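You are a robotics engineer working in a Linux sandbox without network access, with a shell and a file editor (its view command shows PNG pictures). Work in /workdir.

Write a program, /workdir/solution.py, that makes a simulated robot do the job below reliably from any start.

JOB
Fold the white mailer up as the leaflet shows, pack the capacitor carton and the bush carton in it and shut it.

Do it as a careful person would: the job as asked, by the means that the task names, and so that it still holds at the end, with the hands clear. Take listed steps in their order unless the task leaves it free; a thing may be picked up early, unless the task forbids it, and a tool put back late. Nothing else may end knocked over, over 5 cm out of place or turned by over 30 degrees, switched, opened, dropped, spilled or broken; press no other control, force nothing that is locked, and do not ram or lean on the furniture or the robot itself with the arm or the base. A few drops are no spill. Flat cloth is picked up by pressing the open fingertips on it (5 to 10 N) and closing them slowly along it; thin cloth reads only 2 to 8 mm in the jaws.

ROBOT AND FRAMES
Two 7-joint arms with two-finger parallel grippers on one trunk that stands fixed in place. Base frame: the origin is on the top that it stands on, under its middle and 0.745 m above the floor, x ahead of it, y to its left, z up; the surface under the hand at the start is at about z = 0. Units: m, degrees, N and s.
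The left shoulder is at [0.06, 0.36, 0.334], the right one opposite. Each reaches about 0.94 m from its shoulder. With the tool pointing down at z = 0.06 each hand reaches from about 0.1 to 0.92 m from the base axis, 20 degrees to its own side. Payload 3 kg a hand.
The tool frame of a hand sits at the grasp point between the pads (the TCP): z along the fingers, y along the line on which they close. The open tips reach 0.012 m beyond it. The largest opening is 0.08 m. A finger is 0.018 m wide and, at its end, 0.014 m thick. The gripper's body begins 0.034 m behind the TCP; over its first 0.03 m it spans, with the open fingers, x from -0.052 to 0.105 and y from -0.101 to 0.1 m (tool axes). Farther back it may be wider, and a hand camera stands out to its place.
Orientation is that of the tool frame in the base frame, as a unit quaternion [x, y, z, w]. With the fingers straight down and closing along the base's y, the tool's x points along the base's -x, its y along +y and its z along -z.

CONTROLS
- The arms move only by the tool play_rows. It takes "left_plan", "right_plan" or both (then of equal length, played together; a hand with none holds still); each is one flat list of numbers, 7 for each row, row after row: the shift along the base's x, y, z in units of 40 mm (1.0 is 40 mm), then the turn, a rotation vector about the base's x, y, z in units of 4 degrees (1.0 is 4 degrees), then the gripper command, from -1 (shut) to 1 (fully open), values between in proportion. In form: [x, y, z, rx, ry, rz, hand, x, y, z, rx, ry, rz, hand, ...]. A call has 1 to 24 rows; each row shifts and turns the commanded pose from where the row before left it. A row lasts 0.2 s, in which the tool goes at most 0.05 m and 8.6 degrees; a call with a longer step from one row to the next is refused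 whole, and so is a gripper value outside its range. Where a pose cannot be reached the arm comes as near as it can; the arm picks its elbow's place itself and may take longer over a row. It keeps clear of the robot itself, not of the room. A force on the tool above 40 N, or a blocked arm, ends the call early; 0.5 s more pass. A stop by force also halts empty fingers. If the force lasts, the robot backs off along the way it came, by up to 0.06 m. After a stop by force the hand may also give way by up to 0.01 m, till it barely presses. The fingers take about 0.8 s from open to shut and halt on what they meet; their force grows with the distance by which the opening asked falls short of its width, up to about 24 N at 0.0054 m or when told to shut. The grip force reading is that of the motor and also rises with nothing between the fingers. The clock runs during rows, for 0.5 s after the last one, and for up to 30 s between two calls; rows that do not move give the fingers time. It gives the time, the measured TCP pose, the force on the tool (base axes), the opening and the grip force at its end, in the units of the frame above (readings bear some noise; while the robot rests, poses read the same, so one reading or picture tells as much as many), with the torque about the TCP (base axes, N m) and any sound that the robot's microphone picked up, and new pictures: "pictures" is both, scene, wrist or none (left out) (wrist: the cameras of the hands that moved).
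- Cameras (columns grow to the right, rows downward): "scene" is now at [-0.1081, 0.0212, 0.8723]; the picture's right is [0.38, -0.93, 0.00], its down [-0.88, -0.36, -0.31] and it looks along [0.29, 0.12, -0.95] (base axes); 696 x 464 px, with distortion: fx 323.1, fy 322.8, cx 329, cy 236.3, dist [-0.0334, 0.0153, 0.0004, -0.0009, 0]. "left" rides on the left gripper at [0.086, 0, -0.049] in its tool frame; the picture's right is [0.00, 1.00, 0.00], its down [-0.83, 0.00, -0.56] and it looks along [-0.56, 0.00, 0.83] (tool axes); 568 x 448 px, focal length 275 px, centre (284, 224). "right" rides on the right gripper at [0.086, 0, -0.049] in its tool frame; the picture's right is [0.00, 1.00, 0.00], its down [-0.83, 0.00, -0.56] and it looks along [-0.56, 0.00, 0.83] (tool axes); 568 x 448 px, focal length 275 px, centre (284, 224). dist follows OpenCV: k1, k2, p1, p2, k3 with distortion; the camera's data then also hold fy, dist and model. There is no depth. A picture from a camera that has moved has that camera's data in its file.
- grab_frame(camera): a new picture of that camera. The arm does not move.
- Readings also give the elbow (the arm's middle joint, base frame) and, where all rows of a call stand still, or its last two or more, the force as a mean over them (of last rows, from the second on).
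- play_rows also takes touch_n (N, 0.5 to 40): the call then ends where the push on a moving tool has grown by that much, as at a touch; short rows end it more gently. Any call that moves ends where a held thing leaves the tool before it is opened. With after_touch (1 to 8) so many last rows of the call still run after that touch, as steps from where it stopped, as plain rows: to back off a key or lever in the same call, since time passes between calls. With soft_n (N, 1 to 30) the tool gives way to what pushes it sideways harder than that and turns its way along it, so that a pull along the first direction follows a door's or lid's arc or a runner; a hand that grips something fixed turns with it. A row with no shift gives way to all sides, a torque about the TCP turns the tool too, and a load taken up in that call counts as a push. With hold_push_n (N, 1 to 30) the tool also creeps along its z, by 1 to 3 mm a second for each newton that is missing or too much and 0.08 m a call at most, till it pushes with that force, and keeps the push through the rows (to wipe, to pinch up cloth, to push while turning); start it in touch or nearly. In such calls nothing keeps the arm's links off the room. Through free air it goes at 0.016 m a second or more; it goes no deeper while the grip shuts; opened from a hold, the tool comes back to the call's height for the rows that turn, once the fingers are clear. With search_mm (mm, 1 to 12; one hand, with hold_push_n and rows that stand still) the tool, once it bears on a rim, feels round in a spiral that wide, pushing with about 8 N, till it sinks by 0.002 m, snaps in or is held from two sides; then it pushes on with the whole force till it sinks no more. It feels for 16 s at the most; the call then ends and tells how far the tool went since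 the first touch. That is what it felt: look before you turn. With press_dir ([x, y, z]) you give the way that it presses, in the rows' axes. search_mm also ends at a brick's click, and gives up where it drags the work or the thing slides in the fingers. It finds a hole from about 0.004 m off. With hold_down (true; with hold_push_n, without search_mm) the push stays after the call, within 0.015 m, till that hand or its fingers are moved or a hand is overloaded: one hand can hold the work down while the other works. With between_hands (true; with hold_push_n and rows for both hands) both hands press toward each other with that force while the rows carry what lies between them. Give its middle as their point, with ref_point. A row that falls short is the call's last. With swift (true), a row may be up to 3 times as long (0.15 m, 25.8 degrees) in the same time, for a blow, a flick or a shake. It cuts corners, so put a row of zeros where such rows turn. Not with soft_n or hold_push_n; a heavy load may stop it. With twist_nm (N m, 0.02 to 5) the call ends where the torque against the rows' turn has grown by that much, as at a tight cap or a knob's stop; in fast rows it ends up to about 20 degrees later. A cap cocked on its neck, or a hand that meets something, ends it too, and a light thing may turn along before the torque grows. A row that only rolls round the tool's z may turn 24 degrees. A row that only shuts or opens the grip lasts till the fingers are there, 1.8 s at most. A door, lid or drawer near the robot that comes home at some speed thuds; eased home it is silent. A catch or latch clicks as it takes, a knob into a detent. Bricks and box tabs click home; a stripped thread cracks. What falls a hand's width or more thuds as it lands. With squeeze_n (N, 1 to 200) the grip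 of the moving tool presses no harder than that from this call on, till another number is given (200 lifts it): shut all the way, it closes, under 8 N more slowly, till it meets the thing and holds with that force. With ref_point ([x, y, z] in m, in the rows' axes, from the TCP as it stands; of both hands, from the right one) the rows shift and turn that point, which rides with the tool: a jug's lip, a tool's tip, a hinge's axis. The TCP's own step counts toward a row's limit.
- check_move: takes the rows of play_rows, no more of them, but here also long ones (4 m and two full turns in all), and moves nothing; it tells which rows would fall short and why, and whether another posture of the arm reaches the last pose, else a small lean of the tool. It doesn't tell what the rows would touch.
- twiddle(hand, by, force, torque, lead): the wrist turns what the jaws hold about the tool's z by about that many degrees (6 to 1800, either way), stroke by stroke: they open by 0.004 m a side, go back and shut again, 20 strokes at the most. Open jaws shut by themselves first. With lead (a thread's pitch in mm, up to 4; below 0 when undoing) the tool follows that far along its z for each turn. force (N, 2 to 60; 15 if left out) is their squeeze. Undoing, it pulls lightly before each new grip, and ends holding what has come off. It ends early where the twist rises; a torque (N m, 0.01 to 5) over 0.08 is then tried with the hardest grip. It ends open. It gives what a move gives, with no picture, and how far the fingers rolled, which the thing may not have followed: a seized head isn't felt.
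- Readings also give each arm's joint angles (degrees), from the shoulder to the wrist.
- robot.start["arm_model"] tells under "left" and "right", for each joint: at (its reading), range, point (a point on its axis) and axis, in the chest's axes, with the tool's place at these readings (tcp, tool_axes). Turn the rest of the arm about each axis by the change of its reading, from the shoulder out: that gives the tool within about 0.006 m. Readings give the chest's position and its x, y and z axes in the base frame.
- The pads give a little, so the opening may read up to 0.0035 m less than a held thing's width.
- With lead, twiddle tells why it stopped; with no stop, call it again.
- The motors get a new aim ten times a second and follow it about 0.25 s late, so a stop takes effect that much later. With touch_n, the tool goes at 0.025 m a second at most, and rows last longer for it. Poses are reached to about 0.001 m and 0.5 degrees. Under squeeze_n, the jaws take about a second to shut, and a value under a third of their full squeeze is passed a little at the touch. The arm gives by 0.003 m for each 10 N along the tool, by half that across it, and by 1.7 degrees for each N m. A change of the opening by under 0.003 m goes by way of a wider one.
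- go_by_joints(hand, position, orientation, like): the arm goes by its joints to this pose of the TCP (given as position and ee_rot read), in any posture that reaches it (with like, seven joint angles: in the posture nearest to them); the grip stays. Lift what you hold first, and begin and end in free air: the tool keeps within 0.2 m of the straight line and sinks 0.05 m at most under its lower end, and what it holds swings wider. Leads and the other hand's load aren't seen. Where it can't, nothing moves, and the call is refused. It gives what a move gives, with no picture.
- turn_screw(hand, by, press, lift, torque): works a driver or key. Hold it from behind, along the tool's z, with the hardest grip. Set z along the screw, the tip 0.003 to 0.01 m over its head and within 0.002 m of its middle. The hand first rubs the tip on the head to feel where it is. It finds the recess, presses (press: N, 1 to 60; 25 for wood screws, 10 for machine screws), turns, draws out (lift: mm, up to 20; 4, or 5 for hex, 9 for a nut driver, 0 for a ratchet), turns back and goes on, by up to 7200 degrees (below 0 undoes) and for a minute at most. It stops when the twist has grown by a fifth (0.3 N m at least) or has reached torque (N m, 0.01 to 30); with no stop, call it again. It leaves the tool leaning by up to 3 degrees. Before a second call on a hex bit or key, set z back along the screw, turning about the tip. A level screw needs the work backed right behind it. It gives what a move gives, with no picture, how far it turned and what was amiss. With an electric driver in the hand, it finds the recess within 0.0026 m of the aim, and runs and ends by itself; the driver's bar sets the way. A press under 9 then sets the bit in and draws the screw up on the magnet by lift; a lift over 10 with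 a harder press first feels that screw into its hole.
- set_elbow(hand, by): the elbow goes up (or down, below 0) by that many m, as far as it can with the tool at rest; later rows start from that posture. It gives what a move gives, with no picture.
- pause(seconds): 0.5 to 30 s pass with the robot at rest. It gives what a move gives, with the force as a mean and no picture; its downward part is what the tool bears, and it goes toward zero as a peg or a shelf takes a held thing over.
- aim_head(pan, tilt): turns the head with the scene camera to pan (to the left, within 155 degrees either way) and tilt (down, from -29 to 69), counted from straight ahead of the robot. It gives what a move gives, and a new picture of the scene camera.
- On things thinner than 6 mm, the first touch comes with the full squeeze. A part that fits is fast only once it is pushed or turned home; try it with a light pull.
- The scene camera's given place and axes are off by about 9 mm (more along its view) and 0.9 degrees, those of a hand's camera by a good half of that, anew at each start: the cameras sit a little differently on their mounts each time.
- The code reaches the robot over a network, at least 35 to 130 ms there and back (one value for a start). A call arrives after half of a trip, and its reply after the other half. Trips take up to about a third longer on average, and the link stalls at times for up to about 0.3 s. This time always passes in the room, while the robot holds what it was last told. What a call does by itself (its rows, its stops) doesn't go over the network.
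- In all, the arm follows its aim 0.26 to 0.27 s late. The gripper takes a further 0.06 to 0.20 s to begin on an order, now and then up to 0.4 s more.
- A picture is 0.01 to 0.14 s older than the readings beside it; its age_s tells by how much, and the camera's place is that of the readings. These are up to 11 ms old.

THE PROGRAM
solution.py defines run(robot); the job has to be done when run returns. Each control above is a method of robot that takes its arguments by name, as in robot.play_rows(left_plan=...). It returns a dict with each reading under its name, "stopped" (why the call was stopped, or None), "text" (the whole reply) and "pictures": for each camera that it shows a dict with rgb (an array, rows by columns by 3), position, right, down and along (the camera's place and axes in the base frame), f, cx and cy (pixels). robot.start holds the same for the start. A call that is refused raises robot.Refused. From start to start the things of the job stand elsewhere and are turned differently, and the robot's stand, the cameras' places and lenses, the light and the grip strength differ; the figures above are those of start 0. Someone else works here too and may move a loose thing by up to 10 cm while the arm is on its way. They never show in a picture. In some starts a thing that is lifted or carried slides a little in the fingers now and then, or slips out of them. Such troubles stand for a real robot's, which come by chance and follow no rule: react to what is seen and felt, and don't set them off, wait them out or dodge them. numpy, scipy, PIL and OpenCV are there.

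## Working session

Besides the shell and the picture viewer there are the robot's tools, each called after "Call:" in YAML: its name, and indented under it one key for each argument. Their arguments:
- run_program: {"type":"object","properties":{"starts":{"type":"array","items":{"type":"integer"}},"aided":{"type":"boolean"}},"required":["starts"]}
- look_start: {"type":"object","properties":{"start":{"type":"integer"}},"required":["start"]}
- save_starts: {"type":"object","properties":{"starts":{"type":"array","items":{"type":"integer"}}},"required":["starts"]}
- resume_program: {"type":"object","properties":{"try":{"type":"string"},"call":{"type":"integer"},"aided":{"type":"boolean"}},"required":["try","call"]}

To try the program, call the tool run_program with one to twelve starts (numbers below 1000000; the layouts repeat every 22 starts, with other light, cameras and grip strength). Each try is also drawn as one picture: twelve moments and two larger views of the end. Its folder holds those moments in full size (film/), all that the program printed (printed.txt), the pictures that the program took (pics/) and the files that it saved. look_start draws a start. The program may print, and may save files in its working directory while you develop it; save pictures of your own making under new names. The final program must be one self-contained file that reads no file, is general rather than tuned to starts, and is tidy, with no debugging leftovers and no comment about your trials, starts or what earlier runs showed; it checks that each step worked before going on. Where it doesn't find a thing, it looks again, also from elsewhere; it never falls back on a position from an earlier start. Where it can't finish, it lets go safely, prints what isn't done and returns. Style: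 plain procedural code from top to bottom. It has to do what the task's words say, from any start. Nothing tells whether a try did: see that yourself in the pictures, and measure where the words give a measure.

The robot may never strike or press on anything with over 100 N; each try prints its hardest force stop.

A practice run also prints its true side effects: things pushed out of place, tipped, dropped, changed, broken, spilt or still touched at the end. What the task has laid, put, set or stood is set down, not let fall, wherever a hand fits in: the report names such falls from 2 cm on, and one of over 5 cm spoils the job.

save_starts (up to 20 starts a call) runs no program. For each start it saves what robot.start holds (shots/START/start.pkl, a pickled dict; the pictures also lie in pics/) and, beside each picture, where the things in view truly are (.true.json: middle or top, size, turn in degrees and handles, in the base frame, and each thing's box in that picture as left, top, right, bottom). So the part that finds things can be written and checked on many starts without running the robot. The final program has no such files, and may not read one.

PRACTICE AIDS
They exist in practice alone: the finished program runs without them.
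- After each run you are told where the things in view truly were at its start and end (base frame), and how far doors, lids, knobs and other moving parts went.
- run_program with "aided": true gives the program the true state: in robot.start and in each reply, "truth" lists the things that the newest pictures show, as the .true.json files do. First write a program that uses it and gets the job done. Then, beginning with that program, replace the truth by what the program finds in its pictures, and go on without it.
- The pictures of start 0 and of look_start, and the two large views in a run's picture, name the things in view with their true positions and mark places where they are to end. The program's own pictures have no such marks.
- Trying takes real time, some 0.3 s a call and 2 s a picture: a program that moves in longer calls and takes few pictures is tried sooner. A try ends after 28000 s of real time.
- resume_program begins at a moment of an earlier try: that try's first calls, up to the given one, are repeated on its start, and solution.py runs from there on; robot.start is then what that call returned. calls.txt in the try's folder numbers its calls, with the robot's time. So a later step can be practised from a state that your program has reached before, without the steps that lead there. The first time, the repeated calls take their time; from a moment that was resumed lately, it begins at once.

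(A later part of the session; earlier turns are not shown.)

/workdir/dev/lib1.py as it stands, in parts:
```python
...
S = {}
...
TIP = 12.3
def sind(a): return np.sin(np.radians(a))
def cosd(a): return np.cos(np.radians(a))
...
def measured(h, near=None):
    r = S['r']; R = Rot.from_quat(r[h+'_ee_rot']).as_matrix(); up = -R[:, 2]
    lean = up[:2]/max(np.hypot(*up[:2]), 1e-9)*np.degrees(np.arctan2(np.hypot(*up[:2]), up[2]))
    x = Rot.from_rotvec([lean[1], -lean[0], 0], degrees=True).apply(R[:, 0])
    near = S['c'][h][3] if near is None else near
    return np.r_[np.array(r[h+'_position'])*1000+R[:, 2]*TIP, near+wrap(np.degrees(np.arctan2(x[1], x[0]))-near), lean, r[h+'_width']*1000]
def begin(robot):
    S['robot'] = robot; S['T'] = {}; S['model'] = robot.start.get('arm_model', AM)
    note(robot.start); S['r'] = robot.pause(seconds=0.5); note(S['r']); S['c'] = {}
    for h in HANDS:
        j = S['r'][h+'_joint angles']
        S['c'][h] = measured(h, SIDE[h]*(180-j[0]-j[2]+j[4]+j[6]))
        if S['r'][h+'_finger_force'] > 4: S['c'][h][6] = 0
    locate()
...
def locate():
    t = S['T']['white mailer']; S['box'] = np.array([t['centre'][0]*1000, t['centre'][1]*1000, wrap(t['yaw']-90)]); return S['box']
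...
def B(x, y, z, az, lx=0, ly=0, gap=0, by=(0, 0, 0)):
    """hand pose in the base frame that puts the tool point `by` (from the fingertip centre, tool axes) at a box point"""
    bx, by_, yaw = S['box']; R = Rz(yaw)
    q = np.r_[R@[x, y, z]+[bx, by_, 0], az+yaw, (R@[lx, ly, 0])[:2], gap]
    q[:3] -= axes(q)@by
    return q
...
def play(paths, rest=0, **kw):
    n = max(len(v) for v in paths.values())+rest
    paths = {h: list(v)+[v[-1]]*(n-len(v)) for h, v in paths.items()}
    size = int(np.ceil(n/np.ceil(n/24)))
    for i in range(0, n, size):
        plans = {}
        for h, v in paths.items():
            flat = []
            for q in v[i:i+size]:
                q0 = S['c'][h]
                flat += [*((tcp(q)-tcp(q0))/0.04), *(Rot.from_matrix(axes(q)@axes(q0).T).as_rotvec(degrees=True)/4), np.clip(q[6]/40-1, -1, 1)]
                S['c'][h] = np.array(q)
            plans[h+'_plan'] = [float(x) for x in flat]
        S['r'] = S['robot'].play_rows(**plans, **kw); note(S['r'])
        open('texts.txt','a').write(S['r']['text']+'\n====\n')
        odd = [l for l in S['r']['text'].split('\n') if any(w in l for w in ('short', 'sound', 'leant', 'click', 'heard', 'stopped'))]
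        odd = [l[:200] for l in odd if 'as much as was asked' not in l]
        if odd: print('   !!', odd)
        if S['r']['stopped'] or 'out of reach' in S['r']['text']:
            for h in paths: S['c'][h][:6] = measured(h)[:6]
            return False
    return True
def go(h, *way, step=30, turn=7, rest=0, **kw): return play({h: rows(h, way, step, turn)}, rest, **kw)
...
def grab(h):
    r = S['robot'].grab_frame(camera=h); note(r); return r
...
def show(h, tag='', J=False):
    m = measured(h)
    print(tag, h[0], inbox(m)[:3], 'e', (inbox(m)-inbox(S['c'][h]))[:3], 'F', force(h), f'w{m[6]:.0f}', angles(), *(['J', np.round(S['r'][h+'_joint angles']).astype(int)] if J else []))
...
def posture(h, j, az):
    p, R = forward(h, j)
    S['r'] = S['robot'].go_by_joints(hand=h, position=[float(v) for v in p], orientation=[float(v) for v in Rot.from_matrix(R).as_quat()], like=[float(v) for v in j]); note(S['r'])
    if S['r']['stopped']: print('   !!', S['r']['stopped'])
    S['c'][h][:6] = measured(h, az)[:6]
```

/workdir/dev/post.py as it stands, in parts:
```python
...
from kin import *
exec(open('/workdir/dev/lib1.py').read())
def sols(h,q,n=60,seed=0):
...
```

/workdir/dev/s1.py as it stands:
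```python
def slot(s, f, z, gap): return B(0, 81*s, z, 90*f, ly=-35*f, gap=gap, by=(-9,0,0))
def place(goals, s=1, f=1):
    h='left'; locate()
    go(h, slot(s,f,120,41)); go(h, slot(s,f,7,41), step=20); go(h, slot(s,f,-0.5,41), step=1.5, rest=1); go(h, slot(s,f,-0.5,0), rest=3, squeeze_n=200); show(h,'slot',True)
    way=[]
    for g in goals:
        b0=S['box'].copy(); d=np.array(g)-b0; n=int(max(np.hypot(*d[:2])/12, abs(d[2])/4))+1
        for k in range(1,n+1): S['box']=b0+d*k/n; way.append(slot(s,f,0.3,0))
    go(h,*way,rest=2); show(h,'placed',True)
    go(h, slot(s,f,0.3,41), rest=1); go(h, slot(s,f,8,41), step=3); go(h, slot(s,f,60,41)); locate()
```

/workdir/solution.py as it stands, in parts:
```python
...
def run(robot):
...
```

Call:
run_program:
  starts: [0]
  aided: true

```text
start 0: the program ran to its end; ended at 67 s after 30 calls; force stops 0; side effects: none; picture: runs/022_start0/film.png
truly, at the start (base frame, m): white mailer middle [0.19, -0.055, 0.002], turned 111.0 degrees; capacitor carton middle [0.035, 0.228, 0.009], turned -47.0 degrees; white mailer inside top [0.187, -0.057, 0.003], turned 111.0 degrees; bush carton middle [0.17, 0.215, 0.009], turned -129.0 degrees; mailer leaflet middle [0.495, -0.199, 0.133], turned -80.0 degrees; yellow t-shirt middle [0.311, 0.308, 0.032], its own corners (two of the hem, then the upper outer ends) [[0.29, 0.365, 0.001], [0.337, 0.315, 0.001], [0.301, 0.202, 0.004], [0.275, 0.28, 0.001]], the middle of its top edge [0.278, 0.293, 0.059], 18% lying open; switch base leaflet middle [0.579, 0.662, 0.468], turned -90.0 degrees; green shorts middle [0.601, 0.264, 0.031], its own corners (two of the hem, then the upper outer ends) [[0.638, 0.233, 0.001], [0.675, 0.33, 0.002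], [0.484, 0.33, 0.002], [0.559, 0.211, 0.002]], the middle of its top edge [0.5, 0.178, 0.001], 22% lying open; white mailer left front ear middle [0.304, -0.127, 0.002], turned to -0.0 degrees (shut 90.0, open 0.0); white mailer front wall middle [0.267, -0.026, 0.002], turned to 0.0 degrees (shut 90.0, open 0.0); white mailer right front ear middle [0.227, 0.075, 0.002], turned to -0.0 degrees (shut 90.0, open 0.0); white mailer left outer wall middle [0.233, -0.165, 0.002], turned to -0.0 degrees (shut 90.0, open 0.0); white mailer left wall top middle [0.245, -0.196, 0.002], turned to 0.0 degrees (shut 90.0, open 0.0); white mailer left inner wall middle [0.256, -0.226, 0.002], turned to 0.0 degrees (shut 90.0, open 0.0)
truly, at the end (base frame, m): white mailer middle [0.188, -0.08, 0.002], turned 85.0 degrees; capacitor carton middle [0.035, 0.228, 0.009], turned -47.0 degrees; white mailer inside top [0.184, -0.08, 0.003], turned 85.0 degrees; bush carton middle [0.17, 0.215, 0.009], turned -129.0 degrees; white mailer front wall middle [0.269, -0.086, 0.002], turned to -0.0 degrees (shut 90.0, open 0.0); white mailer left front ear middle [0.259, -0.194, 0.002], turned to 0.1 degrees (shut 90.0, open 0.0); white mailer left inner wall middle [0.173, -0.262, 0.002], turned to 0.0 degrees (shut 90.0, open 0.0); white mailer left wall top middle [0.175, -0.23, 0.002], turned to 0.0 degrees (shut 90.0, open 0.0); white mailer left outer wall middle [0.178, -0.197, 0.002], turned to 0.0 degrees (shut 90.0, open 0.0); white mailer right front ear middle [0.277, 0.021, 0.002], turned to 0.1 degrees (shut 90.0, open 0.0); white mailer left back ear middle [0.099, -0.181, 0.002], turned to 0.0 degrees (shut 90.0, open 0.0); mailer leaflet middle [0.495, -0.199, 0.133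], turned -80.0 degrees; white mailer back wall middle [0.106, -0.073, 0.002], turned to 0.0 degrees (shut 90.0, open 0.0); white mailer right outer wall middle [0.197, 0.038, 0.002], turned to 0.1 degrees (shut 90.0, open 0.0); white mailer right wall top middle [0.2, 0.071, 0.002], turned to 0.0 degrees (shut 90.0, open 0.0); white mailer left lid wing middle [0.017, -0.165, 0.002], turned to 0.0 degrees (shut 90.0, open 0.0)
truly, parts that move: white mailer left front ear turns from 90 (shut) to 0 (open) degrees: -0 at the start, -0 to 0.1 on the way, 0.1 at the end; white mailer front wall turns from 90 (shut) to 0 (open) degrees: 0 at the start, 0 to 0.2 on the way, -0 at the end; white mailer right front ear turns from 90 (shut) to 0 (open) degrees: -0 at the start, -0 to 0.1 on the way, 0.1 at the end; white mailer left outer wall turns from 90 (shut) to 0 (open) degrees: -0 at the start, -0 to 0.1 on the way, 0 at the end; white mailer left wall top turns from 90 (shut) to 0 (open) degrees: 0 at the start, 0 to 0 on the way, 0 at the end; white mailer left inner wall turns from 90 (shut) to 0 (open) degrees: 0 at the start, 0 to 0 on the way, 0 at the end; white mailer left back ear turns from 90 (shut) to 0 (open) degrees: 0 at the start, 0 to 0 on the way, 0 at the end; white mailer left lid wing turns from 90 (shut) to 0 (open) degrees: 0 at the start, 0 to 0 on the way, 0 at the end
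 r [ -74.  -375.3   60. ] e [-0.3 -1.9  0. ] F [0.  0.9 0.2] w80 |+ |- @[190. -55.   2.] 21 tilt 0 J [   0    9  -25  159 -164  -13  -21]
slot l [ 1.3 88.1  5.8] e [ 1.3 -0.3  1.2] F [ 0.1 -0.1  0.7] w31 |+ |- @[191. -55.   2.] 21 tilt 0 J [ 40  30  29 137 -17  53  16]
placed l [ 2.  88.9  6. ] e [2.  0.5 0.5] F [ 0.6  0.4 -0. ] w31 |+ |- @[214. -79.   2.] 0 tilt 0 J [ 43  33  26 130 -30  59   4]
   !! ["right hand out of reach, approached as far as the arm can: row 10 (row 10: the arm would meet the robot's body; short by 0.004 m and 7.0 degrees)"]
above r [  24.4 -193.5   39.5] e [0. 0. 0.] F [0.3 0.  0.2] w70 |+ |- @[214. -79.   2.] 0 tilt 0 J [  46   11  -37  166 -131   -8    3]
   !! ["right hand out of reach, approached as far as the arm can: row 1 (row 1: the arm would meet the robot's body; short by 0.008 m and 7.0 degrees)"]
hold r [  24.4 -193.5   39.5] e [ 24.4 -13.5  45. ] F [-0.4 -0.1 -0.2] w70 |+ |- @[214. -79.   2.] 0 tilt 0 J [  46   11  -37  166 -131   -8    2]
down l [ 77.6 -64.7   3.8] e [2.6 3.3 1.8] F [ 1.  14.1  5.8] w80 |+ |- @[214. -79.   2.] 0 tilt 0 J [ 40  37  22 123 -27  23  -7]
squeeze l [ 77.5 -64.1   3.4] e [2.5 3.9 1.4] F [ 0.2 12.8  4.3] w0 |+ |- @[188. -80.   2.] -5 tilt 0
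0.1
   !! ['left hand out of reach, approached as far as the arm can: row 1 (row 1: the arm would meet the other arm; short by 0.002 m and 3.0 degrees)']
5 l [ 77.5 -64.1   3.4] e [0. 0. 0.] F [ 0.5 12.4  4.1] w0 |+ |- @[188. -80.   2.] -5 tilt 0
10 l [ 77.5 -64.1   3.4] e [ 2.4  3.9 -3.8] F [-0.1 12.6  4.1] w0 |+ |- @[188. -80.   2.] -5 tilt 0
16 l [ 77.5 -64.1   3.4] e [ 2.2  3.9 -7.4] F [-0.  12.8  4.2] w0 |+ |- @[188. -80.   2.] -5 tilt 0
25 l [ 76.8 -62.6   9.8] e [  1.5   5.4 -10. ] F [ 0.9 12.9 -2.4] w0 |+ |- @[188. -80.   2.] -5 tilt 0
35 l [ 75.9 -60.4  15.5] e [  0.6   7.6 -14.3] F [ 0.8 11.2 -7.1] w0 |+ |- @[188. -80.   2.] -5 tilt 0
45 l [ 75.7 -61.1  27.1] e [  0.5   6.9 -14.4] F [-0.7 13.9 -8. ] w0 |+ |- @[188. -80.   2.] -5 tilt 0
52 l [ 73.3 -61.8  38.3] e [ -1.7   6.2 -13.7] F [-2.8 14.7 -8.5] w0 |+ |- @[188. -80.   2.] -5 tilt 0
rest l [ 74.9 -62.1  56.7] e [ -0.1   5.9 -13.3] F [ 0.3 17.6 -8.9] w80 |+ |- @[188. -80.   2.] -5 tilt 0
```

```bash
cd /workdir && python3 - <<'EOF'
s=open('dev/lib1.py').read()
s=s.replace("            for h in paths: S['c'][h][:6] = measured(h)[:6]\n            return False","""            if 'out of reach' in S['r']['text'] or 'blocked' in S['r']['text']:
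                for h in paths: show(h, f"ABORT at {measured(h)}", True)
                raise SystemExit
            for h in paths: S['c'][h][:6] = measured(h)[:6]
            return False""").replace("raise SystemExit","raise Stop")
s=s.replace("def sind(a)","class Stop(Exception): pass\ndef run(robot):\n    begin(robot)\n    try: main()\n    except Stop: pass\ndef sind(a)",1)
open('dev/lib1.py','w').write(s)
EOF
cat dev/lib1.py dev/s1.py > solution.py; cat >> solution.py <<'EOF'
def main():
    A,H='left','right'
    go(H,[400,-480,330,-180,0,0,80],[330,-680,250,-180,0,0,80])
    posture(H,[-50,0,0,157,0,23,-50],-180)
    posture(H,[-50,5,0,157,-160,-18,20],-90)
    go(H,[270,-430,50,-90,0,0,80]); show(H,'',True)
    place([(200,-75,25)])
    go(A, B(60,0,100,90,gap=80))
    go(H, [283,-360,45,-90,0,0,70], [283,-300,40,-80,0,0,70], B(0,-180,30,-90,gap=70)); show(H,'above',True)
    go(H, B(0,-180,7,-90,gap=70)); go(H, B(0,-180,-5.5,-90,gap=70), step=1.2, rest=2); show(H,'hold',True)
    P=lambda x,z,lx,gap=80: np.r_[B(x,-58,z,90,lx=lx,by=(0,40,0))[:6],gap]
    go(A, P(115,8,2)); go(A, P(115,0.6,2), step=1.2, rest=2); show(A,'down',True)
    grab('scene')
    go(A, P(115,0.6,2,0), rest=4, squeeze_n=5); show(A,'squeeze'); print(S['r']['left_finger_force'])
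    for z,lx in ((5,-1),(10,-4),(16,-7.5),(25,-7.5),(35,-7.5),(45,-5),(52,0)):
        go(A, P(115,z,lx,0), step=3, rest=2); show(A,z)
    go(A, P(115,70,0), rest=3); show(A,'rest')
EOF
```

```text
(no output)
```

Call:
run_program:
  starts: [0]
  aided: true

```text
start 0: the program ran to its end; ended at 59 s after 29 calls; force stops 0; side effects: spares mailer left inner is still touched; picture: runs/023_start0/film.png
truly, at the start (base frame, m): white mailer middle [0.19, -0.055, 0.002], turned 111.0 degrees; capacitor carton middle [0.035, 0.228, 0.009], turned -47.0 degrees; white mailer inside top [0.187, -0.057, 0.003], turned 111.0 degrees; bush carton middle [0.17, 0.215, 0.009], turned -129.0 degrees; mailer leaflet middle [0.495, -0.199, 0.133], turned -80.0 degrees; yellow t-shirt middle [0.311, 0.308, 0.032], its own corners (two of the hem, then the upper outer ends) [[0.29, 0.365, 0.001], [0.337, 0.315, 0.001], [0.301, 0.202, 0.004], [0.275, 0.28, 0.001]], the middle of its top edge [0.278, 0.293, 0.059], 18% lying open; switch base leaflet middle [0.579, 0.662, 0.468], turned -90.0 degrees; green shorts middle [0.601, 0.264, 0.031], its own corners (two of the hem, then the upper outer ends) [[0.638, 0.233, 0.001], [0.675, 0.33, 0.002], [0.484, 0.33, 0.002], [0.559, 0.211, 0.002]], the middle of its top edge [0.5, 0.178, 0.001], 22% lying open; white mailer left front ear middle [0.304, -0.127, 0.002], turned to -0.0 degrees (shut 90.0, open 0.0); white mailer front wall middle [0.267, -0.026, 0.002], turned to 0.0 degrees (shut 90.0, open 0.0); white mailer right front ear middle [0.227, 0.075, 0.002], turned to -0.0 degrees (shut 90.0, open 0.0); white mailer left outer wall middle [0.233, -0.165, 0.002], turned to -0.0 degrees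 (shut 90.0, open 0.0); white mailer left wall top middle [0.245, -0.196, 0.002], turned to 0.0 degrees (shut 90.0, open 0.0); white mailer left inner wall middle [0.256, -0.226, 0.002], turned to 0.0 degrees (shut 90.0, open 0.0)
truly, at the end (base frame, m): white mailer middle [0.201, -0.075, 0.002], turned 115.0 degrees; capacitor carton middle [0.035, 0.228, 0.009], turned -47.0 degrees; white mailer inside top [0.198, -0.076, 0.003], turned 115.0 degrees; bush carton middle [0.17, 0.215, 0.009], turned -129.0 degrees; white mailer left inner wall middle [0.28, -0.24, 0.001], turned to 0.8 degrees (shut 90.0, open 0.0); white mailer left wall top middle [0.266, -0.211, 0.001], turned to -0.7 degrees (shut 90.0, open 0.0); white mailer left outer wall middle [0.252, -0.181, 0.002], turned to -0.0 degrees (shut 90.0, open 0.0); white mailer left front ear middle [0.32, -0.138, 0.002], turned to 0.0 degrees (shut 90.0, open 0.0); white mailer front wall middle [0.275, -0.04, 0.002], turned to 0.1 degrees (shut 90.0, open 0.0); white mailer left back ear middle [0.175, -0.207, 0.002], turned to 0.1 degrees (shut 90.0, open 0.0); white mailer left lid wing middle [0.096, -0.233, 0.002], turned to 0.1 degrees (shut 90.0, open 0.0); white mailer right front ear middle [0.228, 0.057, 0.002], turned to 0.0 degrees (shut 90.0, open 0.0); white mailer back wall middle [0.127, -0.11, 0.002], turned to -0.0 degrees (shut 90.0, open 0.0); white mailer right outer wall middle [0.151, 0.032, 0.002], turned to 0.0 degrees (shut 90.0, open 0.0); mailer leaflet middle [0.495, -0.199, 0.133], turned -80.0 degrees; white mailer right wall top middle [0.137, 0.062, 0.002], turned to -0.0 degrees (shut 90.0, open 0.0)
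truly, parts that move: white mailer left front ear turns from 90 (shut) to 0 (open) degrees: -0 at the start, -0 to -0 on the way, 0 at the end; white mailer front wall turns from 90 (shut) to 0 (open) degrees: 0 at the start, 0 to 6.9 on the way, 0.1 at the end; white mailer right front ear turns from 90 (shut) to 0 (open) degrees: -0 at the start, -0 to -0 on the way, 0 at the end; white mailer left outer wall turns from 90 (shut) to 0 (open) degrees: -0 at the start, -0 to 0.1 on the way, -0 at the end; white mailer left wall top turns from 90 (shut) to 0 (open) degrees: 0 at the start, -0.7 to 0 on the way, -0.7 at the end; white mailer left inner wall turns from 90 (shut) to 0 (open) degrees: 0 at the start, 0 to 0.8 on the way, 0.8 at the end; white mailer left back ear turns from 90 (shut) to 0 (open) degrees: 0 at the start, 0 to 0.1 on the way, 0.1 at the end; white mailer left lid wing turns from 90 (shut) to 0 (open) degrees: 0 at the start, 0 to 0.1 on the way, 0.1 at the end
 r [ -58.4 -380.1   49.7] e [ 1.3 -1.3 -0.3] F [-0.2  0.8  0.5] w80 |+ |- @[190. -55.   2.] 21 tilt 0 J [  -8   12  -16  156 -165  -13   52]
slot l [ 1.8 87.9  5.9] e [ 1.8 -0.5  1.3] F [-0.2  0.2  0.2] w32 |+ |- @[191. -55.   2.] 21 tilt 0 J [ 40  30  29 137 -17  53  16]
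placed l [ 2.3 88.1  6.3] e [ 2.3 -0.3  0.9] F [-0.  -0.2  0.1] w32 |+ |- @[202. -74.   2.] 25 tilt 0 J [ 41  32  29 133 -15  55  18]
above r [   0.7 -179.6   33.3] e [0.7 0.4 3.3] F [-0.4  0.4 -0.4] w70 |+ |- @[202. -74.   2.] 25 tilt 0 J [  44   18  -23  152 -149  -13   56]
hold r [   0.  -180.1    2.7] e [ 0.  -0.1  8.2] F [-1.4 -0.8 29.9] w70 |+ |- @[202. -74.   2.] 25 tilt 0 J [  29   23  -10  152 -144   -7   48]
down l [ 75.1 -59.    1.6] e [ 0.  -1.  -0.4] F [-0.3  0.4  2. ] w80 |+ |- @[202. -74.   2.] 25 tilt 0 J [ 39  33  19 131 -26  20  15]
squeeze l [ 77.6 -58.7   1.8] e [ 2.6 -0.7 -0.2] F [4.4 0.3 2.7] w66 |+ |- i=1 @[202. -75.   2.] 25 tilt 0
3.3
5 l [ 78.  -58.4   3.4] e [ 3.  -0.4 -0.9] F [6.7 0.1 2.5] w65 F=3 |+ |- t=-1 i=1 @[201. -75.   2.] 25 tilt 0
10 l [ 77.9 -58.3   5.7] e [ 2.8 -0.3 -1.5] F [ 5.6 -0.3  2.4] w64 F=7 |+ |- t=-1 i=1 @[201. -75.   2.] 25 tilt 0
16 l [ 75.9 -59.   10.3] e [ 0.6 -1.  -0.5] F [0.1 0.2 0.2] w51 |+ |- t=-1 i=1 @[201. -75.   2.] 25 tilt 0
25 l [ 75.6 -58.7  19.4] e [ 0.3 -0.7 -0.4] F [-0.  -0.1  0.1] w29 |+ |- t=-1 i=1 @[201. -75.   2.] 25 tilt 0
35 l [ 75.5 -58.9  30. ] e [ 0.1 -0.9  0.2] F [0.1 0.2 0. ] w0 |+ |- t=-1 i=1 @[201. -75.   2.] 25 tilt 0
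45 l [ 75.6 -57.9  39.6] e [ 0.5  0.1 -1.9] F [-0.2 -0.1  0.5] w0 |+ |- t=-1 i=1 @[201. -75.   2.] 25 tilt 0
52 l [ 75.9 -58.7  51.6] e [ 0.9 -0.7 -0.4] F [-0.2  0.5 -0. ] w0 |+ |- t=-1 i=1 @[201. -75.   2.] 25 tilt 0
rest l [ 74.1 -58.6  69.7] e [-0.9 -0.6 -0.3] F [0.2 0.2 0.2] w80 |+ |- t=-1 i=1 @[201. -75.   2.] 25 tilt 0
```

```bash
cd /workdir && grep grab runs/023_start0/calls.txt; cat dev/lib1.py dev/s1.py > solution.py; cat >> solution.py <<'EOF'
def main():
    A,H='left','right'
    P=lambda x,z,lx,gap=80: np.r_[B(x,-58,z,90,lx=lx,by=(0,40,0))[:6],gap]
    S['c'][A]=P(115,0.6,2)
    go(A, P(115,0.6,2,0), rest=3, squeeze_n=10); show(A,'squeeze'); print(S['r']['left_finger_force'])
    for z,lx in ((10,-4),(16,-7.5),(25,-7.5),(35,-7.5),(45,-5),(52,0)):
        go(A, P(115,z,lx,0), step=5, rest=2); show(A,z)
    go(A, P(115,52,0), rest=3); show(A,'rest')
EOF
```

```text
20 40.3 s grab_frame
```

Call:
resume_program:
  try: "023_start0"
  call: 20
  aided: true

```text
start 0: the program ran to its end; ended at 59 s after 9 calls; force stops 0; side effects: spares mailer left inner is still touched; picture: runs/024_start0/film.png
truly, at the start (base frame, m): white mailer middle [0.19, -0.055, 0.002], turned 111.0 degrees; capacitor carton middle [0.035, 0.228, 0.009], turned -47.0 degrees; white mailer inside top [0.187, -0.057, 0.003], turned 111.0 degrees; bush carton middle [0.17, 0.215, 0.009], turned -129.0 degrees; mailer leaflet middle [0.495, -0.199, 0.133], turned -80.0 degrees; yellow t-shirt middle [0.311, 0.308, 0.032], its own corners (two of the hem, then the upper outer ends) [[0.29, 0.365, 0.001], [0.337, 0.315, 0.001], [0.301, 0.202, 0.004], [0.275, 0.28, 0.001]], the middle of its top edge [0.278, 0.293, 0.059], 18% lying open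; switch base leaflet middle [0.579, 0.662, 0.468], turned -90.0 degrees; green shorts middle [0.601, 0.264, 0.031], its own corners (two of the hem, then the upper outer ends) [[0.638, 0.233, 0.001], [0.675, 0.33, 0.002], [0.484, 0.33, 0.002], [0.559, 0.211, 0.002]], the middle of its top edge [0.5, 0.178, 0.001], 22% lying open; white mailer left front ear middle [0.304, -0.127, 0.002], turned to -0.0 degrees (shut 90.0, open 0.0); white mailer front wall middle [0.267, -0.026, 0.002], turned to 0.0 degrees (shut 90.0, open 0.0); white mailer right front ear middle [0.227, 0.075, 0.002], turned to -0.0 degrees (shut 90.0, open 0.0); white mailer left outer wall middle [0.233, -0.165, 0.002], turned to -0.0 degrees (shut 90.0, open 0.0); white mailer left wall top middle [0.245, -0.196, 0.002], turned to 0.0 degrees (shut 90.0, open 0.0); white mailer left inner wall middle [0.256, -0.226, 0.002], turned to 0.0 degrees (shut 90.0, open 0.0)
truly, at the end (base frame, m): white mailer middle [0.196, -0.077, 0.002], turned 117.0 degrees; capacitor carton middle [0.035, 0.228, 0.009], turned -47.0 degrees; white mailer inside top [0.192, -0.079, 0.003], turned 117.0 degrees; bush carton middle [0.17, 0.215, 0.009], turned -129.0 degrees; white mailer left inner wall middle [0.278, -0.241, 0.001], turned to 0.8 degrees (shut 90.0, open 0.0); white mailer left wall top middle [0.264, -0.212, 0.001], turned to -0.6 degrees (shut 90.0, open 0.0); white mailer left outer wall middle [0.249, -0.183, 0.002], turned to -0.2 degrees (shut 90.0, open 0.0); white mailer left front ear middle [0.317, -0.137, 0.002], turned to 0.0 degrees (shut 90.0, open 0.0); white mailer front wall middle [0.269, -0.041, 0.002], turned to -0.2 degrees (shut 90.0, open 0.0); white mailer left back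 ear middle [0.173, -0.21, 0.002], turned to 0.3 degrees (shut 90.0, open 0.0); white mailer right front ear middle [0.219, 0.055, 0.002], turned to 0.0 degrees (shut 90.0, open 0.0); white mailer left lid wing middle [0.095, -0.239, 0.002], turned to 0.2 degrees (shut 90.0, open 0.0); white mailer back wall middle [0.123, -0.114, 0.002], turned to -0.1 degrees (shut 90.0, open 0.0); white mailer right outer wall middle [0.143, 0.028, 0.002], turned to 0.1 degrees (shut 90.0, open 0.0); mailer leaflet middle [0.495, -0.199, 0.133], turned -80.0 degrees; white mailer right wall top middle [0.128, 0.057, 0.002], turned to -0.0 degrees (shut 90.0, open 0.0)
truly, parts that move: white mailer left front ear turns from 90 (shut) to 0 (open) degrees: -0 at the start, -0 to -0 on the way, 0 at the end; white mailer front wall turns from 90 (shut) to 0 (open) degrees: 0 at the start, -0.2 to 10.4 on the way, -0.2 at the end; white mailer right front ear turns from 90 (shut) to 0 (open) degrees: -0 at the start, -0 to -0 on the way, 0 at the end; white mailer left outer wall turns from 90 (shut) to 0 (open) degrees: -0 at the start, -0.2 to 0.1 on the way, -0.2 at the end; white mailer left wall top turns from 90 (shut) to 0 (open) degrees: 0 at the start, -0.8 to 0 on the way, -0.6 at the end; white mailer left inner wall turns from 90 (shut) to 0 (open) degrees: 0 at the start, 0 to 0.8 on the way, 0.8 at the end; white mailer left back ear turns from 90 (shut) to 0 (open) degrees: 0 at the start, 0 to 0.3 on the way, 0.3 at the end; white mailer left lid wing turns from 90 (shut) to 0 (open) degrees: 0 at the start, 0 to 0.2 on the way, 0.2 at the end
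squeeze l [ 80.  -57.9   2. ] e [4.9 0.1 0. ] F [9.4 2.5 3.6] w57 |+ |- t=-1 i=1 @[199. -76.   2.] 26 tilt 0
7.7
10 l [ 80.9 -56.7   5.8] e [ 5.8  1.3 -1.4] F [10.9  1.4  1.7] w52 F=7 |+ |- t=-1 i=1 @[197. -77.   2.] 26 tilt 0
16 l [ 82.4 -56.    8.5] e [ 7.1  2.  -2.3] F [12.3  3.5  1.6] w45 F=10 |+ |- t=-1 i=1 @[196. -78.   2.] 27 tilt 0
25 l [ 76.4 -58.4  18.5] e [ 1.1 -0.4 -1.3] F [0.1 0.2 0.2] w23 |+ |- i=1 @[196. -78.   2.] 27 tilt 0
35 l [ 76.  -59.3  28.7] e [ 0.7 -1.3 -1.1] F [0.2 0.  0. ] w0 |+ |- i=1 @[196. -78.   2.] 27 tilt 0
45 l [ 75.8 -58.5  41.9] e [ 0.6 -0.5  0.4] F [-0.2  0.2 -0.2] w0 |+ |- i=1 @[196. -77.   2.] 27 tilt 0
52 l [ 75.3 -58.1  51.9] e [ 0.3 -0.1 -0.1] F [-0.1  0.1 -0.1] w0 |+ |- i=1 @[196. -77.   2.] 27 tilt 0
rest l [ 75.4 -58.   51.4] e [ 0.4 -0.  -0.6] F [0.  0.  0.1] w80 |+ |- i=1 @[196. -77.   2.] 27 tilt 0
```

```bash
cd /workdir && cat dev/lib1.py dev/s1.py > solution.py; cat >> solution.py <<'EOF'
def main():
    A,H='left','right'
    go(A, B(100,200,150,90,gap=80))
    go(H, [330,-100,200,-160,0,0,80], B(-20,-30,60,-180,gap=80), B(-85,-30,7,-180,gap=80)); go(H, B(-85,-30,-5.5,-180,gap=80), step=1.2, rest=2); show(H,'hold',True)
    P=lambda x,z,lx,gap=80: np.r_[B(x,25,z,90,lx=lx,by=(0,40,0))[:6],gap]
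    go(A, P(115,100,2), P(115,8,2)); go(A, P(115,0.3,2), step=1.2, rest=2); show(A,'down',True)
    grab('scene')
    for sq,step in ((9,5),(14,5)):
        go(A, P(115,0.3,2,0), rest=2, squeeze_n=sq); show(A,'squeeze'); print(S['r']['left_finger_force'])
        go(A, P(115,12,-5,0), P(115,35,-5,0), step=step); show(A,'up')
        if S['r']['left_width']>0.01: go(A, P(105,52,-5,0), step=step); show(A,'up')
        go(A, P(115,52,0), rest=3); show(A,'rest')
        if S['T']['front wall']['now']>3: break
        locate(); go(A, P(115,8,2)); go(A, P(115,0.3,2), step=1.2, rest=2)
EOF
```

```text
(no output)
```

Call:
run_program:
  starts: [0]
  aided: true

```text
start 0: the program ran to its end; ended at 4 s after 2 calls; force stops 0; side effects: none; picture: runs/025_start0/film.png
truly, at the start (base frame, m): white mailer middle [0.19, -0.055, 0.002], turned 111.0 degrees; capacitor carton middle [0.035, 0.228, 0.009], turned -47.0 degrees; white mailer inside top [0.187, -0.057, 0.003], turned 111.0 degrees; bush carton middle [0.17, 0.215, 0.009], turned -129.0 degrees; mailer leaflet middle [0.495, -0.199, 0.133], turned -80.0 degrees; yellow t-shirt middle [0.311, 0.308, 0.032], its own corners (two of the hem, then the upper outer ends) [[0.29, 0.365, 0.001], [0.337, 0.315, 0.001], [0.301, 0.202, 0.004], [0.275, 0.28, 0.001]], the middle of its top edge [0.278, 0.293, 0.059], 18% lying open; switch base leaflet middle [0.579, 0.662, 0.468], turned -90.0 degrees; green shorts middle [0.601, 0.264, 0.031], its own corners (two of the hem, then the upper outer ends) [[0.638, 0.233, 0.001], [0.675, 0.33, 0.002], [0.484, 0.33, 0.002], [0.559, 0.211, 0.002]], the middle of its top edge [0.5, 0.178, 0.001], 22% lying open; white mailer left front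 ear middle [0.304, -0.127, 0.002], turned to -0.0 degrees (shut 90.0, open 0.0); white mailer front wall middle [0.267, -0.026, 0.002], turned to 0.0 degrees (shut 90.0, open 0.0); white mailer right front ear middle [0.227, 0.075, 0.002], turned to -0.0 degrees (shut 90.0, open 0.0); white mailer left outer wall middle [0.233, -0.165, 0.002], turned to -0.0 degrees (shut 90.0, open 0.0); white mailer left wall top middle [0.245, -0.196, 0.002], turned to 0.0 degrees (shut 90.0, open 0.0); white mailer left inner wall middle [0.256, -0.226, 0.002], turned to 0.0 degrees (shut 90.0, open 0.0)
truly, at the end (base frame, m): white mailer middle [0.19, -0.055, 0.002], turned 111.0 degrees; white mailer inside top [0.187, -0.057, 0.003], turned 111.0 degrees; bush carton middle [0.17, 0.215, 0.009], turned -129.0 degrees; yellow t-shirt middle [0.311, 0.308, 0.032], its own corners (two of the hem, then the upper outer ends) [[0.29, 0.365, 0.001], [0.337, 0.315, 0.001], [0.301, 0.202, 0.004], [0.275, 0.28, 0.001]], the middle of its top edge [0.278, 0.293, 0.059], 18% lying open; white mailer right front ear middle [0.227, 0.075, 0.002], turned to -0.0 degrees (shut 90.0, open 0.0); white mailer right inner wall middle [0.125, 0.116, 0.002], turned to 0.0 degrees (shut 90.0, open 0.0); white mailer right wall top middle [0.136, 0.086, 0.002], turned to 0.0 degrees (shut 90.0, open 0.0); white mailer right outer wall middle [0.148, 0.055, 0.002], turned to -0.0 degrees (shut 90.0, open 0.0); white mailer front wall middle [0.267, -0.026, 0.002], turned to 0.0 degrees (shut 90.0, open 0.0); mailer leaflet middle [0.495, -0.199, 0.133], turned -80.0 degrees; white mailer right back ear middle [0.076, 0.017, 0.002], turned to 0.0 degrees (shut 90.0, open 0.0); white mailer back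 wall middle [0.114, -0.085, 0.002], turned to -0.0 degrees (shut 90.0, open 0.0); white mailer left front ear middle [0.304, -0.127, 0.002], turned to -0.0 degrees (shut 90.0, open 0.0); green shorts middle [0.601, 0.264, 0.031], its own corners (two of the hem, then the upper outer ends) [[0.638, 0.233, 0.001], [0.675, 0.33, 0.002], [0.484, 0.33, 0.002], [0.559, 0.211, 0.002]], the middle of its top edge [0.5, 0.178, 0.001], 22% lying open; white mailer left outer wall middle [0.233, -0.165, 0.002], turned to -0.0 degrees (shut 90.0, open 0.0); white mailer lid middle [0.039, -0.113, 0.002], turned to -0.0 degrees (shut 90.0, open 0.0)
truly, parts that move: white mailer left front ear turns from 90 (shut) to 0 (open) degrees: -0 at the start, -0 to -0 on the way, -0 at the end; white mailer front wall turns from 90 (shut) to 0 (open) degrees: 0 at the start, 0 to 0 on the way, 0 at the end; white mailer right front ear turns from 90 (shut) to 0 (open) degrees: -0 at the start, -0 to -0 on the way, -0 at the end; white mailer left outer wall turns from 90 (shut) to 0 (open) degrees: -0 at the start, -0 to -0 on the way, -0 at the end; white mailer left wall top turns from 90 (shut) to 0 (open) degrees: 0 at the start, 0 to 0 on the way, 0 at the end; white mailer left inner wall turns from 90 (shut) to 0 (open) degrees: 0 at the start, 0 to 0 on the way, 0 at the end; white mailer right inner wall turns from 90 (shut) to 0 (open) degrees: 0 at the start, 0 to 0 on the way, 0 at the end; white mailer right wall top turns from 90 (shut) to 0 (open) degrees: 0 at the start, 0 to 0 on the way, 0 at the end
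   !! ['left hand out of reach, approached as far as the arm can: row 11 (row 11: joint 2, 4 at its end (1 is at the shoulder); short by 0.02 m and 4.0 degrees)']
ABORT at [243.3 190.6 172.6 120.7   0.3  -0.   79.7] l [137.8 210.2 172.6] e [37.8 10.2 22.6] F [ 0.1 -0.8 -1. ] w80 |+ |- @[190. -55.   2.] 21 tilt 0 J [-15 -99  76 174  77 100 -68]
```

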